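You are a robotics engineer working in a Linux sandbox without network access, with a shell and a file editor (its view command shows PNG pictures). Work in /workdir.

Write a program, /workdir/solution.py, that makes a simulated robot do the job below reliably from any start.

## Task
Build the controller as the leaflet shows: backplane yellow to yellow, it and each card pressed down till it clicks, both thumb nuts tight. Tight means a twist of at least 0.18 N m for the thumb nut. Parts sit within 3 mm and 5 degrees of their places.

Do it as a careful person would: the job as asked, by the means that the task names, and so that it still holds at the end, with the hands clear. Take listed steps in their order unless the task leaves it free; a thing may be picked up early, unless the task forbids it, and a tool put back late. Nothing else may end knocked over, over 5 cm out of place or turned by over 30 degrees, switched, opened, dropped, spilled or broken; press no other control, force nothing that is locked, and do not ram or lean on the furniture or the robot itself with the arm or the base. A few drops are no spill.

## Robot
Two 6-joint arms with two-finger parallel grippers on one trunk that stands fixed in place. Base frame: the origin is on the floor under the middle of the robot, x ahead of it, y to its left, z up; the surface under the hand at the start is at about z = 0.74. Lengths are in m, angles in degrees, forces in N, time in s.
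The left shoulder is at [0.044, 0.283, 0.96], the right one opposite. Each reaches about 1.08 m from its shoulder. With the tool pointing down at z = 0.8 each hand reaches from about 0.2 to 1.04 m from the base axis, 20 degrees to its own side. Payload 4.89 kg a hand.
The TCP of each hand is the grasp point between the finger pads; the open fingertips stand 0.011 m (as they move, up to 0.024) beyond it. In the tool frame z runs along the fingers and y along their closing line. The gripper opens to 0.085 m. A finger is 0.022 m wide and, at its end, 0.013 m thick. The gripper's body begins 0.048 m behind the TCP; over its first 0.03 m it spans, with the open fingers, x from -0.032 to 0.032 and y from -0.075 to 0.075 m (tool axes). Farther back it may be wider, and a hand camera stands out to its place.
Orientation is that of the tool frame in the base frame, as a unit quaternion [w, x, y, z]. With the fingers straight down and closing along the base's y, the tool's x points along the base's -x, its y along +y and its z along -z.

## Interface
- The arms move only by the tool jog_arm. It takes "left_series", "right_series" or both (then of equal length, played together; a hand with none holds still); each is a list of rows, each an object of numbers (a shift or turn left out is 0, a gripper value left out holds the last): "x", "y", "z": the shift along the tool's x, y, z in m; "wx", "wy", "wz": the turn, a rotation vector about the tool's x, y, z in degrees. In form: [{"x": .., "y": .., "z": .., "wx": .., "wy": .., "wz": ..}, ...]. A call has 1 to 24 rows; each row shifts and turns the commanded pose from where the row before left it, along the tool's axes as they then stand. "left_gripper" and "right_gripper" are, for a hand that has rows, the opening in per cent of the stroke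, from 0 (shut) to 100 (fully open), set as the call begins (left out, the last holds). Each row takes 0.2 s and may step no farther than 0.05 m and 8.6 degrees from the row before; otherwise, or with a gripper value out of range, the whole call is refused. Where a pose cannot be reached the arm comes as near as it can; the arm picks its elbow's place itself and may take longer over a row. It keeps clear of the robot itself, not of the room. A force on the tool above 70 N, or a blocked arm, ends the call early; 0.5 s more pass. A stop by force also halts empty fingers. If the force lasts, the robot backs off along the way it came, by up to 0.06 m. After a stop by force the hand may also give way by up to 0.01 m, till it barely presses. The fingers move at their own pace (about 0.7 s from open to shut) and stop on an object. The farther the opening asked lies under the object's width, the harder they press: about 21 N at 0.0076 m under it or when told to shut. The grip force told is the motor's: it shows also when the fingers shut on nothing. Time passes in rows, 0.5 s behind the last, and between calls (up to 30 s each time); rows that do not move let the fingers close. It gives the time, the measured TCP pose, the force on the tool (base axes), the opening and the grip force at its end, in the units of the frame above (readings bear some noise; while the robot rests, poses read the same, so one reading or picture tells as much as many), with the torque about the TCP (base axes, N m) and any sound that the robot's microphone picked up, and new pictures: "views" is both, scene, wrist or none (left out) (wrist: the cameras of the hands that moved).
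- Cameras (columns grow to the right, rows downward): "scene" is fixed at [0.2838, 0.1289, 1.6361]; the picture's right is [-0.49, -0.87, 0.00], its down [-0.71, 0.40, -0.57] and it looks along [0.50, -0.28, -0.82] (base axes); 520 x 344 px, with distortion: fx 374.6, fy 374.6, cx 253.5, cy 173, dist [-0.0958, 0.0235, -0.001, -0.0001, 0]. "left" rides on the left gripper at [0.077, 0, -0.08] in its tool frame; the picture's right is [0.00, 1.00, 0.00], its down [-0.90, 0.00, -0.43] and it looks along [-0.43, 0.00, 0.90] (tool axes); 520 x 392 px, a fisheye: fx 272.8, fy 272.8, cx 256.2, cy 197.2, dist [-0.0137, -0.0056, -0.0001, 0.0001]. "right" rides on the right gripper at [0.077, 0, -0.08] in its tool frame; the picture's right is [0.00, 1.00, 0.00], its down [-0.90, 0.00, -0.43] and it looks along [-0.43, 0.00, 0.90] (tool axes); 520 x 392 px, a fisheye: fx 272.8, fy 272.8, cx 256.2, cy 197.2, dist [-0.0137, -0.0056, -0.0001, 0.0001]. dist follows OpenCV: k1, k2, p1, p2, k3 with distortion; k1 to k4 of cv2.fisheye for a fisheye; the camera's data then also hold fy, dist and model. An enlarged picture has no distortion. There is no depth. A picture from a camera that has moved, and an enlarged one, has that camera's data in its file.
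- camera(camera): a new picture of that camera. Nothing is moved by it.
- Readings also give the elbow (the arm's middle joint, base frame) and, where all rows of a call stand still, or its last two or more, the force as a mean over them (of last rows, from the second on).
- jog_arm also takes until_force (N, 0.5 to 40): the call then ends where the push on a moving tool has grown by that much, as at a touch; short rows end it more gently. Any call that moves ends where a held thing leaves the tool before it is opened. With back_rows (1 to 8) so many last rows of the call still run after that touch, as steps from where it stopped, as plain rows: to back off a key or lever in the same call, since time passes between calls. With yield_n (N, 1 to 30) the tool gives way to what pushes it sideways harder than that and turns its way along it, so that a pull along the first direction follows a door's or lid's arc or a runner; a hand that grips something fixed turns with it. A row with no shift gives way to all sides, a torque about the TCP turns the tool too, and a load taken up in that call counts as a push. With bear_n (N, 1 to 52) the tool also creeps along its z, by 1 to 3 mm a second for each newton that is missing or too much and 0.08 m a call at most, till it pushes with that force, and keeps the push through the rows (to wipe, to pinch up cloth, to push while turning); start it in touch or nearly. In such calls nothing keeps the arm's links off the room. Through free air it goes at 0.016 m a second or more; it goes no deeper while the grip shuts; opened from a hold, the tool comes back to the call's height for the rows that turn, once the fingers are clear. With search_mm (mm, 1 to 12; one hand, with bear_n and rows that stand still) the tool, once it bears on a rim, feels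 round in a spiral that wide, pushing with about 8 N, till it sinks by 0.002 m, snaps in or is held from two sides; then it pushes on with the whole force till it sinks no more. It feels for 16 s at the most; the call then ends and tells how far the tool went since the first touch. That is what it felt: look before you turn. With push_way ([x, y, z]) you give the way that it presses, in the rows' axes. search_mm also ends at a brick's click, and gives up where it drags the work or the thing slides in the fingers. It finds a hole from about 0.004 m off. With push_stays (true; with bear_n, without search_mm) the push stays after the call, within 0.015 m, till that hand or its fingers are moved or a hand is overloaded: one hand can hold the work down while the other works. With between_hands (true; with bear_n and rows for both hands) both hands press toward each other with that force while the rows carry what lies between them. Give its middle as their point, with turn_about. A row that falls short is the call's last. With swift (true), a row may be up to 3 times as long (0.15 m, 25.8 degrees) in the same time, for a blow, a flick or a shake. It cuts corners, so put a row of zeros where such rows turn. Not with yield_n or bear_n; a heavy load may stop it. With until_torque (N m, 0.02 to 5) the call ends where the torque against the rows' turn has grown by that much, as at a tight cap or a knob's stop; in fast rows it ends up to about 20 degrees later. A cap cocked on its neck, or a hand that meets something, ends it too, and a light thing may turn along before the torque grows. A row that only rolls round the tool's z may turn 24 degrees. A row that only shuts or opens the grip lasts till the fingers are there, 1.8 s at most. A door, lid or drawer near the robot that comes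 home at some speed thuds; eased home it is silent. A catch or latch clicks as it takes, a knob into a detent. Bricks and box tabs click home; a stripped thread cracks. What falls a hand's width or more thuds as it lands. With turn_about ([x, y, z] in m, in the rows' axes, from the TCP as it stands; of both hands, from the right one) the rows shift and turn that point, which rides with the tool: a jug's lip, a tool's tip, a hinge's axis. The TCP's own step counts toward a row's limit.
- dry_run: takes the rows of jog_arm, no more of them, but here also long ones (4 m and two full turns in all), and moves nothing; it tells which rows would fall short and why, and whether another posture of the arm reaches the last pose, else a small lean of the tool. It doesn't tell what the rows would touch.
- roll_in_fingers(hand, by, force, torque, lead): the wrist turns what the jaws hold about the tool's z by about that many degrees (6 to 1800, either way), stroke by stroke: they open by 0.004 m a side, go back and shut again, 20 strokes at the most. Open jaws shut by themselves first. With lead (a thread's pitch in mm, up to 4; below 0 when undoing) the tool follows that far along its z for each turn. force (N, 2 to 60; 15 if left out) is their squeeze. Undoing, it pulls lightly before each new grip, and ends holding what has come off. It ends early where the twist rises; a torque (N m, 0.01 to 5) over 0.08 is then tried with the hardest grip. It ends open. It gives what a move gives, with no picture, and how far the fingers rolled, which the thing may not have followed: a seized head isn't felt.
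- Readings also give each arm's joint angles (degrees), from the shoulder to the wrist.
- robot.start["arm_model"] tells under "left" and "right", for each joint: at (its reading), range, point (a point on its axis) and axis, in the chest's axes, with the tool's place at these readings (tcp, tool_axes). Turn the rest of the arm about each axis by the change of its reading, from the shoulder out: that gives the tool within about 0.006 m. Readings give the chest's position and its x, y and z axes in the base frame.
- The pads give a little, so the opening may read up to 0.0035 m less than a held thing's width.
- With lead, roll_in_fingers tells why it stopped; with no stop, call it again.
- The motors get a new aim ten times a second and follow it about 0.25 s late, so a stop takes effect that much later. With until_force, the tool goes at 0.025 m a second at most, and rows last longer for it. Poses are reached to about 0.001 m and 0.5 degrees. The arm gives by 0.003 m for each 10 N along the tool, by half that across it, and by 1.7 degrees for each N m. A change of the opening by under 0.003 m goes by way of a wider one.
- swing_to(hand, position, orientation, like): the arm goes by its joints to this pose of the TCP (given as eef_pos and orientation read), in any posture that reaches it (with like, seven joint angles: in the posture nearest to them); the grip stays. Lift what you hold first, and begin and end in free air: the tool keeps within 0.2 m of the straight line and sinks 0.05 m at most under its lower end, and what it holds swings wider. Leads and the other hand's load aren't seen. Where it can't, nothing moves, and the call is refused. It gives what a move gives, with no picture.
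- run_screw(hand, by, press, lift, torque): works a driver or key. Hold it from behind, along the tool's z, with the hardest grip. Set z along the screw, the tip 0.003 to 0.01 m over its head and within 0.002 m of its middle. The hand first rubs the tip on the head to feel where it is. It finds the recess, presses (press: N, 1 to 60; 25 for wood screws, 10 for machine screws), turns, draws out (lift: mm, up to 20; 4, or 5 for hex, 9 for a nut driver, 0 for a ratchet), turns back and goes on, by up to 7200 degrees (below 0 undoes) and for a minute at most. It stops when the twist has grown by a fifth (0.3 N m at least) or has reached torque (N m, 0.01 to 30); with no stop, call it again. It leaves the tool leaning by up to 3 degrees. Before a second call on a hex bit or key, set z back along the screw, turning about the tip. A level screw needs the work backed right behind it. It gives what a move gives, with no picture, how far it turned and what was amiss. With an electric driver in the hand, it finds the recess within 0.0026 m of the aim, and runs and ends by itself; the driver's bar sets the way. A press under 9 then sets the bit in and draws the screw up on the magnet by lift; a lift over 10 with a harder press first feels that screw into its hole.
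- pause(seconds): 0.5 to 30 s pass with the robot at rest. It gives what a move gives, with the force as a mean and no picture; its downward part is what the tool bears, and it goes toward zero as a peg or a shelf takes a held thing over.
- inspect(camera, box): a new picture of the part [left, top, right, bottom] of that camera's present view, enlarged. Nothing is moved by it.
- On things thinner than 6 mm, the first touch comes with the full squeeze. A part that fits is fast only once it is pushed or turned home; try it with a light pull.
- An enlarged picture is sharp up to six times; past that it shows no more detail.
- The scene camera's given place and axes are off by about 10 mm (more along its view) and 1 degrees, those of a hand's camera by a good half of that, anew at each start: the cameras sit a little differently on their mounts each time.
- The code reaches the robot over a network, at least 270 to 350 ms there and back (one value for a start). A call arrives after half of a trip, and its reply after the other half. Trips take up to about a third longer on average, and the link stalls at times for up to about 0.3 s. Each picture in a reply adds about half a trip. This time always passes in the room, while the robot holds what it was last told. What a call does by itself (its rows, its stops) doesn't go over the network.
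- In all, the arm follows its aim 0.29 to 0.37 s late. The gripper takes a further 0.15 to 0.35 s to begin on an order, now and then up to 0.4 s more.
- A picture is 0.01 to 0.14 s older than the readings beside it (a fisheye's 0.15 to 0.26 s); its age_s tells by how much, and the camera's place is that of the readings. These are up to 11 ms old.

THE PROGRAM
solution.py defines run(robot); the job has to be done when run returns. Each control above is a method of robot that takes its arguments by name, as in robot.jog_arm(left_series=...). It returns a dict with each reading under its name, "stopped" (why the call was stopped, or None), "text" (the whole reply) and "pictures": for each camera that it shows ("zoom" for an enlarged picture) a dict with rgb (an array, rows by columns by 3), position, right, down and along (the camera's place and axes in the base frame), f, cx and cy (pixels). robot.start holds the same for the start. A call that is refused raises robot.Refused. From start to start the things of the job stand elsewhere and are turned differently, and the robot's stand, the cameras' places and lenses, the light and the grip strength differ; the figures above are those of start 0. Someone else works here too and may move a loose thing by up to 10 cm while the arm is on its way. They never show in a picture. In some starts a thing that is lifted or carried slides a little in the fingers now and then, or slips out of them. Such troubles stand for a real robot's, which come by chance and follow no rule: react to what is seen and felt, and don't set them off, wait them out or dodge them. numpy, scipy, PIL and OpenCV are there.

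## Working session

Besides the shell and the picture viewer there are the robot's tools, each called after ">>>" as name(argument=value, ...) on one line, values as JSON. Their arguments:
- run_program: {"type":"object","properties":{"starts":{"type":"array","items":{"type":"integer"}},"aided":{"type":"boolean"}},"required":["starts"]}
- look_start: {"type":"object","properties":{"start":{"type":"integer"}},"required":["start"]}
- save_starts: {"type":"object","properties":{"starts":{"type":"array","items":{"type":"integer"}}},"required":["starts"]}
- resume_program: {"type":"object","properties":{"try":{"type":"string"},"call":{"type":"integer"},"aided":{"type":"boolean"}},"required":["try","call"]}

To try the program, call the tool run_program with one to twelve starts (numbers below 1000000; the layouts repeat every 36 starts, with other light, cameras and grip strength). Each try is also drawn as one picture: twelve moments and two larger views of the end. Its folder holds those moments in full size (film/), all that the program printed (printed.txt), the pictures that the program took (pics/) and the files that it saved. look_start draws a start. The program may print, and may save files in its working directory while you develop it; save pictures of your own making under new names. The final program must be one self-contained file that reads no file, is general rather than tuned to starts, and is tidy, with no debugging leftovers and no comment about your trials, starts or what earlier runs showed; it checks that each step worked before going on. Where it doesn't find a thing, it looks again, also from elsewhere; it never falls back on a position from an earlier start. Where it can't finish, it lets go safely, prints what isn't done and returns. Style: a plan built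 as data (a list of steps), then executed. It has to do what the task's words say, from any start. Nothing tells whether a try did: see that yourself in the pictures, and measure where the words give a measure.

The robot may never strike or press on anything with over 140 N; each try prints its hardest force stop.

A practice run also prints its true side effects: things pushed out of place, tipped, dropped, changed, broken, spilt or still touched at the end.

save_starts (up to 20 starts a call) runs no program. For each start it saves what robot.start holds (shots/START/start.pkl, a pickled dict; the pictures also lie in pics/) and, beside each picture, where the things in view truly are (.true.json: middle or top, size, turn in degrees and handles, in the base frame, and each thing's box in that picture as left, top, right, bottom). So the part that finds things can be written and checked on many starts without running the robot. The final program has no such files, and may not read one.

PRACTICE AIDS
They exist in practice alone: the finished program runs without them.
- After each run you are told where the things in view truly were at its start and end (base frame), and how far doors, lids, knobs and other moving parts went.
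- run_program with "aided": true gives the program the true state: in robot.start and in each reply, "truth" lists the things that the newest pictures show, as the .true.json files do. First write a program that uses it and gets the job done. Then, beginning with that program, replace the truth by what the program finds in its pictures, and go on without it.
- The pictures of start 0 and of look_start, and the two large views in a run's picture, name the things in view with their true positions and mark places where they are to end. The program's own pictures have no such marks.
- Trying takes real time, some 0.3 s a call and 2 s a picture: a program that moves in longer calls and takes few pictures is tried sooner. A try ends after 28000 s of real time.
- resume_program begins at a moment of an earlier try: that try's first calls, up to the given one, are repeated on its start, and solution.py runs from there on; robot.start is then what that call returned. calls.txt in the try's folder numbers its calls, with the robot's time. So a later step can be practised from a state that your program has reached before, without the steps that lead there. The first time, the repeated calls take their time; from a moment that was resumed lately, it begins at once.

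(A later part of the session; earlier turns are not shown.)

```bash
cd /workdir && ls && wc -l src/*.py && cat src/f_plan.py
```

```text
clean_038.py
dev
pics
runs
shots
solution.py
src
src_035
src_037
src_038
start0
tools
v
   123 src/a_geometry.py
   184 src/b_shapes.py
   189 src/c_arm.py
   366 src/d_fitting.py
   154 src/d_fitting2.py
   120 src/e_planning.py
   134 src/f_plan.py
   218 src/g_bench.py
   255 src/g_planner.py
   475 src/h_job.py
    14 src/z_run.py
  2232 total


# ---------------------------------------------------------------- the plan

UPRIGHT, UPSIDE_DOWN = (np.eye(4),), (turn(x=180),)
ON_A_FACE, ON_AN_EDGE = (turn(y=90), turn(y=-90)), (turn(x=90), turn(x=-90))
ALONG_X, ALONG_Y, ALL_ROUND = (90, -90), (0, 180), range(0, 360, 20)


@dataclass(frozen=True, eq=False)
class Grip:
    """An arm, and its tool's pose in the frame of the thing that it holds."""
    side: str
    hold: object
    grasp: np.ndarray
    effort: float


class Hold:
    """Grips from above on a thing that lies in one of some attitudes, with the fingertips down to one of the points.

    The tool is turned by one of the yaws, leans about its closing line by up to lean and across it by one of the cants.
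    The openings are the thing's width, that of the fingers as they come and that as they go.
    Rise is the lift that frees the thing, and beyond is how far the fingertips reach past the point.
    """

    def __init__(self, points, yaws, lean, openings, rise=95, attitudes=UPRIGHT, cants=(0,), seats=True, effort=0,
                 clear_of=None, beyond=9):
        (self.width, self.opening, self.release), self.rise, self.seats = openings, rise, seats
        tools = [self.standing(pose(yaw=yaw) @ DOWN @ turn(x=cant) @ turn(y=angle), beyond)
                 for yaw, cant, angle in itertools.product(yaws, cants, range(-lean, lean + 1, 5))]
        grasps = np.array([inv(attitude) @ pose(*apply(attitude, point)) @ tool
                           for attitude, point, tool in itertools.product(attitudes, points, tools)])
        if clear_of:
            hand = np.r_[finger_boxes(self.width + 3, self.opening), hand_boxes(self.opening)]
            grasps = grasps[clearance(hand, grasps, [Thing("", clear_of, np.eye(4))]) > 0.8]
        self.grips = [Grip(side, self, grasp, effort) for side in SIDES for grasp in grasps]

    def standing(self, rotation, beyond):
        """The tool so turned, with its pads over the origin and its fingertips down to it."""
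        T = rotation @ pose(z=beyond - fingertip(self.width))
        return raised(T, -min(apply(T, corners(b))[:, 2].min() for b in finger_boxes(self.width, self.opening)))


@dataclass(frozen=True)
class Step:
    """A part and its seat in the cage."""
    name: str
    shape: Shape
    x: float
    z: float
    entry: float            # the height over the seat at which it begins to slide in
    finish: str             # "click", "rest" or "screw"
    holds: tuple            # for the part as it is laid out
    spare_holds: tuple      # for the part once it has fallen
    top: tuple = None       # where it is pressed down
    drop: float = 0         # the height over the seat at which it is let go, if it slides in guides
    spins: tuple = (0,)     # the yaws that leave it as it was

    @property
    def attitudes(self):
        return ON_A_FACE if self.drop else UPRIGHT


def plate_holds(shape):
    """Holds for a card or a cassette that has fallen: on its handle, across its rim, or from its top to its foot."""
    (_, _, low), (half, end, top) = shape.boxes[0]
    (_, _, foot), (thin, side, shoulder) = shape.boxes[1]
    ends, faces, rim, lip, height = (np.minimum(STROKE, size + np.array([0.4, *room])) for size, room in (
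        (2 * end, (14, 9)), (2 * half, (14, 5)), (2 * thin, (14, 12)), (top - low, (8, 8)), (shoulder - foot, (12, 9))))
    spare = functools.partial(Hold, clear_of=shape)
    holds = [spare([(0, 0, top - 10)], ALONG_Y, 45, ends, effort=5),
             spare(spots([0], [-14, 0, 14], top - 10), ALONG_X, 60, faces, effort=5)]
    for way, flat, edge in zip((1, -1), ON_A_FACE, ON_AN_EDGE):
        holds += [spare([(way * (half - depth), 0, top - back) for depth in (1, 4) for back in (10, 5, 1.5, -1.5)],
                        ALONG_Y, 60, ends, attitudes=[flat]),
                  spare([(0, way * (end - 14), top - 5)], ALONG_X, 40, faces, attitudes=[edge], effort=10)]
    spare = functools.partial(spare, seats=False, effort=25)
    for way, flat, edge in zip((1, -1), ON_A_FACE, ON_AN_EDGE):
        holds += [spare([(0, way * (side - 12), z) for z in (foot + 10, low - 30, low - 14)], ALONG_X, 50, rim,
                        attitudes=[edge]),
                  spare(spots([way * 0.5, way * 3], [2 - side, side - 13], (foot + shoulder) / 2), ALONG_X, 50, height,
                        attitudes=[flat])]
        if half > thin:
            holds += [spare(spots([-way * (thin + 1)], [-12, 12], (low + top) / 2), ALONG_X, 50, lip, attitudes=[flat])]
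    return (*holds, spare(spots([0], [8 - side, side - 8], shoulder - 12), ALONG_X, 40, rim),
            spare(spots([0], [-25, 0, 25], 13), ALONG_X, 50, rim, attitudes=UPSIDE_DOWN))


def card_step(colour, slot):
    card = CARDS[colour]
    return Step(f"{colour} card", card, slot, 14.5, 38, "click", (BY_CARD_HANDLE,), plate_holds(card), (0, 0, 86.6), 17)


BY_CONNECTORS = Hold([(0, -2, 2.8)], ALONG_X, 25, (38.3, 43, 43))
BY_ANY_CONNECTOR = (
    Hold(spots(range(-70, 71, 28), [-6], 3.5), ALONG_Y, 50, (65.3, 80, 75), seats=False),
    Hold(spots(range(-56, 57, 28), [-20, 8], 3.5), ALONG_X, 60, (38.3, 43, 43), seats=False, effort=15))
BY_CARD_HANDLE = Hold([(0, 0, 75)], ALONG_X, 40, (12.2, 21, 16))
BY_FAN_HANDLE = Hold([(0, 0, 82)], ALONG_X, 35, (11.9, 26, 16))
BY_FILTER_HANDLE = Hold([(0, 0, 80.5)], ALONG_X, 35, (7.9, 24, 12))
BY_BAR = (
    *(Hold([(-x * way, 0, 1)], [90 - 90 * way], 30, (18.2, 30, 28), 25, effort=0.4 * x)
      for x in (28, 50) for way in (1, -1)),
    Hold(spots([-50, 0, 50], [0], 0.8), ALONG_Y, 20, (18.2, 26, 26), 25, cants=(8, -8, 11, -11), seats=False,
         effort=30))
BY_FALLEN_BAR = (
    Hold(spots(range(-70, 71, 35), [0], 1.5), ALONG_Y, 45, (18.2, 32, 28), seats=False, effort=25),
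    *(Hold(spots([-40, 0, 40], [-6 * way], 4.85), ALONG_Y, 20, (10.1, 26, 26), attitudes=[lying], seats=False)
      for way, lying in zip((1, -1), ON_AN_EDGE)))
BY_NUT = (
    Hold([(0, 0, 1.5)], ALL_ROUND, 0, (26.6, 42, 40), 25),
    Hold([(0, 0, 1.5)], ALL_ROUND, 50, (26.6, 42, 40), 25, seats=False),
    Hold([(0, 0, 1.5)], ALL_ROUND, 50, (26.6, 35, 35), 25, cants=(8, -8), seats=False, effort=20),
    Hold([(0, 0, 1.5)], range(5, 360, 10), 55, (26.6, 42, 40), 25, seats=False, effort=40, beyond=2))
BY_FALLEN_NUT = (
    Hold([(0, 0, 6)], ALL_ROUND, 60, (26.6, 38, 34), seats=False, effort=10),
    Hold([(0, 0, 12.8)], ALL_ROUND, 60, (26.6, 42, 34), attitudes=UPSIDE_DOWN, seats=False),
    *(Hold([apply(turn(x=-tilt), (0, 0, -depth)) + (0, 0, 9.3) for depth in (4, 8)], ALONG_X, 60, (26.6, 38, 34),
           attitudes=[turn(x=tilt)], seats=False, effort=10) for tilt in range(30, 180, 30)))
RAKE_GAP = 5
BEHIND_BAR = {way: Hold([(0, -(20 + RAKE_GAP) * way, 1.5)], ALONG_X, 45, (STROKE,) * 3, 25) for way in (1, -1)}
BY_RAIL = [Hold(spots([x], [-52.2, 52.2], 44), ALONG_Y, 25, (11.6, 28, 28), 25, effort=abs(x))
           for x in (-14, 14, 42, FAN_SLOT, FILTER_SLOT)]

PLAN = [
    Step("backplane", BACKPLANE, -28, 11, 4, "click", (BY_CONNECTORS,), BY_ANY_CONNECTOR, (14, -6, 11.2)),
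    *map(card_step, ("red", "blue", "white", "green", "green", "yellow"), CARD_SLOTS),
    Step("air filter", FILTER, FILTER_SLOT, 8, 51, "rest", (BY_FILTER_HANDLE,), plate_holds(FILTER), (0, 0, 93.4), 29),
    Step("fan cassette", FAN, FAN_SLOT, 8, 51, "rest", (BY_FAN_HANDLE,), plate_holds(FAN), (0, 0, 93.4), 18),
    Step("retaining bar", BAR, 0, 102, 16, "rest", BY_BAR, BY_FALLEN_BAR, (0, 0, 9.7), spins=ALONG_Y),
    Step("thumb nut", NUT, -STUD, 118, 0, "screw", BY_NUT, BY_FALLEN_NUT, spins=ALL_ROUND),
    Step("thumb nut", NUT, STUD, 118, 0, "screw", BY_NUT, BY_FALLEN_NUT, spins=ALL_ROUND),
]
```

```bash
cd /workdir && cat src/h_job.py src/z_run.py
```

```text
# ---------------------------------------------------------------- the job

PARK = {"right": pose(520, -480, 1050) @ DOWN, "left": pose(520, 480, 1050) @ DOWN}
LOOKOUTS = ({"right": ((760, -260), (760, -520)), "left": ((760, 260), (760, 0))},
            {"left": ((680, -120), (840, 130)), "right": ((840, -130), (840, -400), (660, -620))})
LEANS = ((0, 0), (0, -22), (25, -8), (0, 22), (-25, -8))
MISSES = ((0, 0), (0, 1.5), (0, -1.5), (1.5, 0), (-1.5, 0), (0, 0),
          (2, 2), (-2, -2), (2, -2), (-2, 2), (0, 3), (0, -3), (3, 0), (-3, 0))
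STIFFNESS, PITCH = 2.3, 1.0


class Job:
    """Carries out the plan."""

    def __init__(self, robot):
        self.robot, self.bench = robot, Bench()
        self.planner = Planner(self.bench)
        self.sounds = collections.Counter()
        self.arms = {side: Arm(robot, side, self.sounds) for side in SIDES}
        self.arm = self.arms["left"]
        self.lenses = {side: View(arm, robot.start["pictures"][side]) for side, arm in self.arms.items()}
        self.fast, self.presses, self.jams = [], collections.Counter(), collections.Counter()

    @property
    def load(self):
        return next((thing for thing in self.bench.things if thing.holder is self.arm), None)

    @property
    def latched(self):
        """How many latches hold, by what has been heard."""
        return self.sounds["snap"] - self.sounds["pop"]

    @property
    def open_latches(self):
        return max(0, sum(part.step.finish == "click" for part in self.bench.seated()) - self.latched)

    # ---- moving

    def travel(self, target, opening=None):
        """Goes up, and over all things to above the target."""
        arm, way = self.arm, self.bench.course(self.arm, target)
        if self.load and way[0][2, 3] > arm.T[2, 3] + 1:
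            arm.move(raised(arm.T, min(way[0][2, 3] - arm.T[2, 3], self.planner.grip.hold.rise)), step=10)
        if norm(offset(arm.T, way[0])) > 1:
            arm.move(way[0], step=20)
        arm.move(*way[1:], rest=2, opening=opening)

    def creep(self, target, force=6.0, step=5.0, slack=0.5):
        """Goes slowly to a pose near things. It may touch one within the slack."""
        for _ in range(3):
            if not self.arm.feel(target, force, step, rest=2) or norm(offset(self.arm.T, target)) < slack:
                return
            if norm(self.arm.force) > force / 2:
                break
        raise Trouble("something is in the way")

    def use(self, side):
        """Parks the other arm."""
        if self.arm.side != side:
            self.travel(PARK[self.arm.side])
        self.arm = self.arms[side]

    # ---- looking

    def wide_views(self, points, height):
        views = []
        for x, y in points:
            self.travel(pose(x, y, height) @ DOWN)
            reply = self.arm.listen(self.robot.camera(camera=self.arm.side))
            views.append(View(self.arm, reply["pictures"][self.arm.side]))
        return views

    def enlarged(self, middle, size):
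        left, top = np.clip(np.subtract(middle, size / 2), 0, (520 - size, 392 - size)).astype(int).tolist()
        reply = self.robot.inspect(camera=self.arm.side, box=[left, top, left + size, top + size])
        return View(self.arm, self.arm.listen(reply)["pictures"]["zoom"])

    def close_up(self, thing, margin):
        """An enlarged view of the thing and of that much around it."""
        frame = inv(self.arm.T @ self.arm.mount) @ thing.place
        points = apply(frame, corners(thing.shape.bounds + np.outer([-margin, margin], [1, 1, 0])))
        pixels = np.clip(self.lenses[self.arm.side].project(points), (70, 10), (450, 370))
        size = max(np.ptp(pixels, axis=0).max(), 26000 / norm(points.mean(0)))
        return self.enlarged((pixels.min(0) + pixels.max(0)) / 2, int(min(size, 360)))

    def look_around(self, spot, distance, span):
        """Views of that span around the spot from several sides."""
        views = []
        for lean in LEANS:
            T = turn(*lean) @ DOWN
            T[:3, 3] = spot - distance * (T @ turn(y=-15))[:3, 2] - T[:3, :3] @ MOUNT[:3, 3]
            self.travel(T, STROKE)
            point, lens = apply(inv(self.arm.T @ self.arm.mount), spot), self.lenses[self.arm.side]
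            views.append(self.enlarged(lens.project(point), int(np.clip(span * lens.f / norm(point), 80, 360))))
        return views

    def calibrate(self):
        for shift in (0, 130, 260):
            self.travel(pose(x=shift) @ PARK[self.arm.side], STROKE)
            if calibrate(self.enlarged((256, 197), 340)) > 0.7:
                return
        raise Stuck(f"the {self.arm.side} camera does not show its fingers")

    def overview(self):
        """Wide views of the whole table, and more of them each time."""
        views = []
        for lookouts in LOOKOUTS:
            for side, points in lookouts.items():
                self.use(side)
                views += self.wide_views(points, 1050)
                self.arm.table_colour = table_colour([view for view in views if view.arm is self.arm])
            yield views

    def survey(self):
        """Calibrates both cameras and finds all things."""
        self.calibrate()
        self.use("right")
        self.calibrate()
        for views in self.overview():
            self.bench.survey(views)
            if not self.bench.sought:
                return
        raise Stuck("can't find the " + ", ".join(thing.name for thing in self.bench.sought))

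    def locate(self, thing, span, view=None, doubt=ON_TABLE):
        """Corrects the place of a thing that stands on the table, and looks around if it isn't there."""
        things, before, view = self.bench.things, thing.pose, view or self.close_up(thing, span + 10)
        match(view, thing, things, (span, span, 0, 0, 0, 0 if thing.shape is NUT else span / 3), doubt)
        there = recognised([view], thing, things, 0.4) if thing.step else support([view], thing, things) > 0.5
        thing.pose = on_table(thing.pose) if there else before
        if not there:
            self.look_for(thing)
            raise Trouble(f"the {thing.name} lay elsewhere")

    def look_for(self, thing):
        """Searches for the thing from above and around its last place."""
        views = []
        for shifts in (((-60, -70), (-60, 70)), ((30, 0), (-150, 0)), ((0, -220), (0, 220))):
            views += self.wide_views(thing.place[:2, 3] + shifts, 1030)
            if self.bench.find(views, thing):
                return
        if not thing.step:
            raise Stuck(f"can't find the {thing.name}")
        self.bench.lose(thing)

    def leads(self, part):
        """Where a part that has fallen may be: near its last place, on the table, in a holder or at its seat."""
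        bench, last = self.bench, apply(part.pose, part.shape.middle)
        yield last
        for views in self.overview():
            if not recognised(views, bench.cage, bench.things):
                bench.find(views, bench.cage)
            places = [bench.seats(part)[0], *(thing.pose for thing in bench.things if not thing.step)]
            yield from sorted(bench.strays(views) + [T[:3, 3] for T in places], key=lambda spot: norm(spot - last))

    def recover(self, part):
        """Finds a part that has fallen."""
        bench, last = self.bench, part.pose
        for x, y, _ in self.leads(part):
            self.use(min(SIDES, key=lambda side: max(800, norm(SHOULDER[side][:2] - (x, y))) - (side == self.arm.side)))
            spot = np.array([x, y, TABLE + 50])
            views = self.look_around(spot, 290, 220 if part.shape is NUT else 320)
            fit(views, {bench.cage: np.multiply(ON_TABLE, 0.2)}, bench.things)
            for part.pose in bench.guesses(views, part, spot):
                span = max(160, norm(np.ptp(part.shape.bounds, axis=0)) + 30)
                if bench.confirm(self.look_around(apply(part.pose, part.shape.middle), 200, span), part, last):
                    return
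        raise Stuck(f"can't find the {part.name}")

    # ---- taking

    def reach_for(self, move):
        """Brings the open fingers around the thing."""
        bench, thing, grip = self.bench, move.thing, move.grip
        astray = thing in bench.astray()

        def hover():
            return backed(thing.place @ grip.grasp, HOVER)

        self.use(grip.side)
        self.travel(hover(), grip.hold.opening)
        if not astray:
            self.locate(thing.holder or thing, 12)
            if self.planner.efforts([grip], [thing.place], bench.others(thing)) == np.inf:
                raise Trouble(f"the {thing.name} needs another grip")
            self.travel(hover())
        try:
            self.creep(hover())
        except Trouble:
            self.give_up(move, astray)
        if astray:
            fit([self.close_up(thing, 10)], {thing: (2, 2, 2, 1, 1, 1)}, bench.things, (8, 6, 4, 3, 2, 2))
        elif thing.holder:
            match(self.close_up(thing, 10), thing, bench.things, (3, 3, 0, 0, 0, 0), (1.5, 1.5, 0.7, 0.3, 0.5, 0.5))
        else:
            self.locate(thing, 4)
        for aside in (0, 2, -2):
            with contextlib.suppress(Trouble):
                self.creep(hover() @ pose(y=aside))
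                return self.creep(thing.place @ grip.grasp @ pose(y=aside), 4, 2.5, slack=4 if astray else 1.5)
        self.give_up(move, astray)

    def give_up(self, move, lost):
        """Draws back from a grip that has failed. A part whose place is in doubt has to be looked for anew."""
        self.planner.failed.append(move.thing.place @ move.grip.grasp)
        self.arm.grip(move.grip.hold.opening)
        self.arm.move(backed(self.arm.T, HOVER), step=8)
        if lost and move.thing.step:
            self.bench.lose(move.thing)
        raise Trouble(f"the fingers missed the {move.thing.name}")

    def grasp(self, move):
        self.reach_for(move)
        arm, thing, grip = self.arm, move.thing, move.grip
        arm.grip(0)
        if not max(-4, -grip.hold.width / 2) < arm.width - grip.hold.width < 2.5:
            self.give_up(move, lost=True)
        held = inv(arm.T) @ thing.place
        thing.pose, thing.holder = pose(y=(inv(grip.grasp) - held)[1, 3]) @ held, arm
        arm.pinch, self.planner.grip = arm.width, grip

    # ---- putting

    def let_go(self, holder=None):
        """Opens the fingers and draws them back."""
        thing, arm = self.load, self.arm
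        arm.grip(self.planner.grip.hold.release)
        thing.hand_to(holder)
        arm.move(backed(arm.T, HOVER), step=8)

    def lay_down(self, goal):
        part, arm = self.load, self.arm
        self.travel(goal @ inv(part.pose))
        self.creep(raised(goal @ inv(part.pose), 10), slack=4)
        arm.feel(raised(arm.T, -16), 3, 1.5)
        self.let_go()
        if tilt_of(goal) < 1 and not part.step.drop and not self.jams[part]:
            part.pose = on_table(part.pose)
        else:
            self.bench.lose(part)

    def ease(self, latched, limit):
        """Presses down by small steps and gives way sideways. Tells whether nothing snapped or held it up."""
        arm = self.arm
        for _ in range(6):
            if self.latched > latched or arm.force[2] > limit:
                return False
            aside = arm.force[:2] * 0.2 * (1 - 1 / max(1, norm(arm.force[:2])))
            arm.move(pose(*aside, -0.7) @ arm.T, rest=3)
        return self.latched <= latched and arm.force[2] < limit

    def slide_down(self, floor, entry, drop=0):
        """Lowers the hand till it is drop over the floor, a latch snaps or it is held up. Gives its height then."""
        arm, latched, free = self.arm, self.latched, True
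        for height, step in ((entry - 6, 1.5), (10, 4), (-6, 1.2)):
            level = floor + (max(height, drop) if drop else height)
            while free and arm.T[2, 3] > level + 0.1 and self.latched <= latched:
                free = not arm.feel(raised(arm.T, level - arm.T[2, 3]), 3, step) or self.ease(latched, 5 if drop else 8)
        return arm.T[2, 3] + max(0, arm.force[2]) / STIFFNESS - floor

    def insert(self, holder, seat, entry, drop=0):
        """Slides the held part down into a seat in the holder.

        If it is held up, it tries again a little to one side: for a part with guides, away from the one it touched.
        """
        part, arm, latched, aside = self.load, self.arm, self.latched, 0

        def target(*miss):
            return holder.pose @ pose(*miss) @ seat @ inv(part.pose)

        self.travel(raised(target(), entry + HOVER))
        if arm.T[2, 3] > target()[2, 3] + entry + HOVER + 1:
            self.locate(holder, 12)
            self.travel(raised(target(), entry + HOVER))
        for along, across in MISSES:
            self.creep(raised(target(), entry + 8), slack=6)
            view = self.close_up(part, 35)
            self.locate(holder, 5, view, (2, 2, 0.05, 0.05, 0.05, 0.4))
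            match_held(view, part, self.bench.things)
            arm.move(raised(target(along, aside if drop else across), entry + 8), step=5, angle=2)
            height = self.slide_down(target()[2, 3], entry, drop)
            if part.shape is NUT and height < 4:
                part.pose = pose(z=height + 0.7) @ part.pose    # a touch tells its height better than a view
            if self.latched > latched or -5 < height < (drop + 8 if drop else 4):
                return
            aside -= 2 * np.sign(apply(inv(holder.pose), arm.touch)[1])
            arm.move(raised(arm.T, entry + 8 - height), step=4)
        self.jams[part] += 1
        raise (Trouble if self.jams[part] < 4 else Stuck)(f"the {part.name} doesn't go in")

    def catch_thread(self, seat):
        """Sets the held nut on its stud and turns it, till a light pull shows that the thread has caught."""
        nut, arm = self.load, self.arm
        for attempt in range(6):
            self.insert(self.bench.cage, seat, 0)
            if norm(nut.pose[:2, 3]) > 5.5:
                raise Trouble(f"the {nut.name} has slid aside in the fingers")
            if attempt > 1:
                arm.jog(STILL, bear_n=6, search_mm=3)
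            arm.jog([{"wz": -20.0}] * 3 + [{"wz": 20.0}] * 7 + STILL, bear_n=5, turn_about=list(nut.pose[:3, 3] / 1000))
            arm.resync()
            for rise in (4, 2, 2, 2):
                arm.move(raised(arm.T, rise), step=1, rest=3)
                if arm.force[2] < -2:
                    return
        raise Trouble(f"the thread of the {nut.name} doesn't catch")

    def screw(self, start):
        """Runs the held nut down from that pose in the cage, and tightens it on the bar."""
        nut, arm, turns, stop = self.load, self.arm, 0, ""
        arm.pinch = 0.0
        arm.jog(STILL, bear_n=5)
        for _ in range(5):
            if not stop and turns < 10:
                reply = arm.take(self.robot.roll_in_fingers(hand=arm.side, by=1800, lead=PITCH, torque=0.3))
                turns, stop = turns + reply["fingers rolled"] / 360, reply["stopped"] or ""
        arm.resync()
        self.let_go(self.bench.cage)
        nut.pose = raised(start, -min(turns * PITCH, 6))
        if "torque asked for" not in stop or nut.pose[2, 3] > nut.step.z - 3:
            self.bench.lose(nut)
            raise Trouble(f"the {nut.name} did not come tight")
        self.fast.append(nut)

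    def tighten(self, nut):
        """Tightens a nut that is already on its stud."""
        grips, start = self.planner.usable(BY_NUT[:1], [nut.place], self.bench.others(nut)), nut.pose
        if not grips:
            raise Stuck(f"the {nut.name} is out of reach")
        self.grasp(Move("screw", nut, easiest_few(grips, 1)[0]))
        self.screw(start)

    def check_studs(self, bar):
        """Looks whether both ends of the bar are on their studs."""
        seat, view, things, ends = bar.pose, self.close_up(bar, 35), self.bench.things, spots((-STUD, STUD), [0], 0)
        self.locate(bar.holder, 5, view)
        match(view, bar, things, (0, 12, 0, 0, 0, 4), (1, 3, 0.5, 0.2, 0.3, 1.5))
        if support([view], bar, things) < 0.7 or lengths(apply(bar.pose, ends) - apply(seat, ends)).max() > 8:
            self.bench.lose(bar)
            raise Trouble(f"the {bar.name} is not on both studs")
        bar.pose = seat

    def install(self, goal):
        """Takes the held part to its seat. One that slides in guides is let go in them, to be pressed down after."""
        part, step, cage = self.load, self.load.step, self.bench.cage
        seat = inv(cage.pose) @ goal
        if step.finish == "screw":
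            self.catch_thread(seat)
            return self.screw(seat)
        self.insert(cage, seat, step.entry, step.drop)
        self.let_go(cage)
        part.pose = seat
        if part.shape is BAR:
            self.check_studs(part)
        if not step.drop:
            self.fast.append(part)

    def park(self, goal):
        """Stands the held part in a slot."""
        part = self.load
        holder = min(self.bench.slots(part), key=lambda slot: norm(slot[1] - goal))[0]
        slot = inv(holder.pose) @ goal
        self.insert(holder, slot, HOLDER_ENTRY, HOLDER_DROP)
        self.let_go(holder)
        part.pose = slot
        self.bench.lose(*self.bench.astray())

    def press(self, part):
        """Presses a part in the cage down with the shut fingers. A press that ends with a snap counts twice."""
        latched, pops = self.latched, self.sounds["pop"]
        hold = Hold([part.step.top], ALONG_X + ALONG_Y, 35, (0, 0, 0), 25)
        grip = min(self.planner.usable([hold], [part.place], self.bench.others(part)), default=None,
                   key=lambda grip: grip.effort + 0.1 * norm(offset(self.arms[grip.side].T, part.place @ grip.grasp)))
        if grip:
            target = part.place @ grip.grasp
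            self.use(grip.side)
            self.travel(target, 0)
            self.arm.feel(raised(target, 8), 4, 5)
            height = self.slide_down(target[2, 3], 0)
            self.arm.move(raised(self.arm.T, HOVER), step=8)
            if abs(height) > 4 and self.latched <= latched and part not in self.fast:
                self.bench.lose(part)
                raise Trouble(f"the {part.name} is not in its seat")
        self.presses[part, pops] += 1 + (self.latched > latched)

    def secure(self):
        """Presses down what has just been put in, and what may have come loose as long as a latch is open."""
        seated = self.bench.seated()[::-1]
        for part in seated:
            if part not in self.fast and part.step.finish == "screw":
                self.tighten(part)
            elif part not in self.fast:
                self.press(part)
                self.fast.append(part)
        for _ in seated * 2:
            presses = {part: self.presses[part, self.sounds["pop"]] for part in seated if part.step.finish == "click"}
            if self.open_latches and min(presses.values()) < 2:
                self.press(min(presses, key=presses.get))

    def drag(self, goal):
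        cage, way = self.load, offset(self.load.place, goal) * [1, 1, 0, 0, 0, 1]
        self.arm.feel(nudged(cage.place, way) @ inv(cage.pose), 20, 5)
        self.let_go()
        cage.pose = on_table(cage.pose)
        self.bench.lose(*self.bench.astray())
        self.locate(cage, 12)

    def rake(self, move):
        self.reach_for(move)
        pull = (move.goal @ move.grip.grasp - self.arm.T)[:2, 3]
        self.arm.feel(move.goal @ move.grip.grasp, 8, 5)
        move.thing.pose = pose(*pull * (1 - RAKE_GAP / norm(pull))) @ move.thing.pose
        self.arm.move(raised(self.arm.T, HOVER), step=8)
        self.look_for(move.thing)

    # ---- the whole

    def carry_out(self, move):
        if move.manner == "rake":
            return self.rake(move)
        if not self.load:
            self.grasp(move)
        {"install": self.install, "park": self.park, "lay": self.lay_down, "drag": self.drag}[move.manner](move.goal)

    def advance(self):
        """Does the next thing. Tells whether there was one to do."""
        bench = self.bench
        for part in bench.parts:
            if part not in bench.things:
                self.recover(part)
        move = self.planner.rescue()
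        if not (move or self.load):
            self.secure()
            if not bench.to_do():
                return False
            move = self.planner.next_move()
            if not move:
                bench.map_table(list(self.overview())[-1])
                move = self.planner.next_move()
        if not move:
            raise Stuck("the next part is out of reach")
        self.carry_out(move)
        return True

    def build(self):
        self.survey()
        troubles = 0
        for _ in range(5 * len(PLAN)):
            try:
                if not self.advance():
                    return
            except (Trouble, self.robot.Refused) as trouble:
                print(f"Trouble: {trouble}.")
                troubles += 1
                if self.load is self.bench.cage:
                    self.let_go()
                elif self.load and self.arm.dropped:
                    self.bench.lose(self.load)
                    self.arm.grip(self.planner.grip.hold.release)
                if troubles > 15:
                    break
        raise Stuck("too much went wrong")

    def withdraw(self):
        """Sets down whatever is still held, and takes the hand clear."""
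        if self.load:
            with contextlib.suppress(Trouble):
                move = self.planner.staging(self.load) or self.planner.spreading(self.load)
                self.lay_down(move.goal) if move else self.arm.feel(raised(self.arm.T, -300), 3, 5)
        with contextlib.suppress(Trouble):
            if self.load:
                self.let_go()
            self.travel(PARK[self.arm.side])


def run(robot):
    job = Job(robot)
    try:
        job.build()
    except (Stuck, Trouble, robot.Refused) as reason:
        print(f"Stopped: {reason}.")
    finally:
        job.withdraw()
    left = [part.name for part in job.bench.parts if part not in job.fast]
    if job.open_latches:
        left.append(f"{job.open_latches} of the latches not heard to click")
    print("Not done: " + ", ".join(left) if left else "The controller is built.")
```

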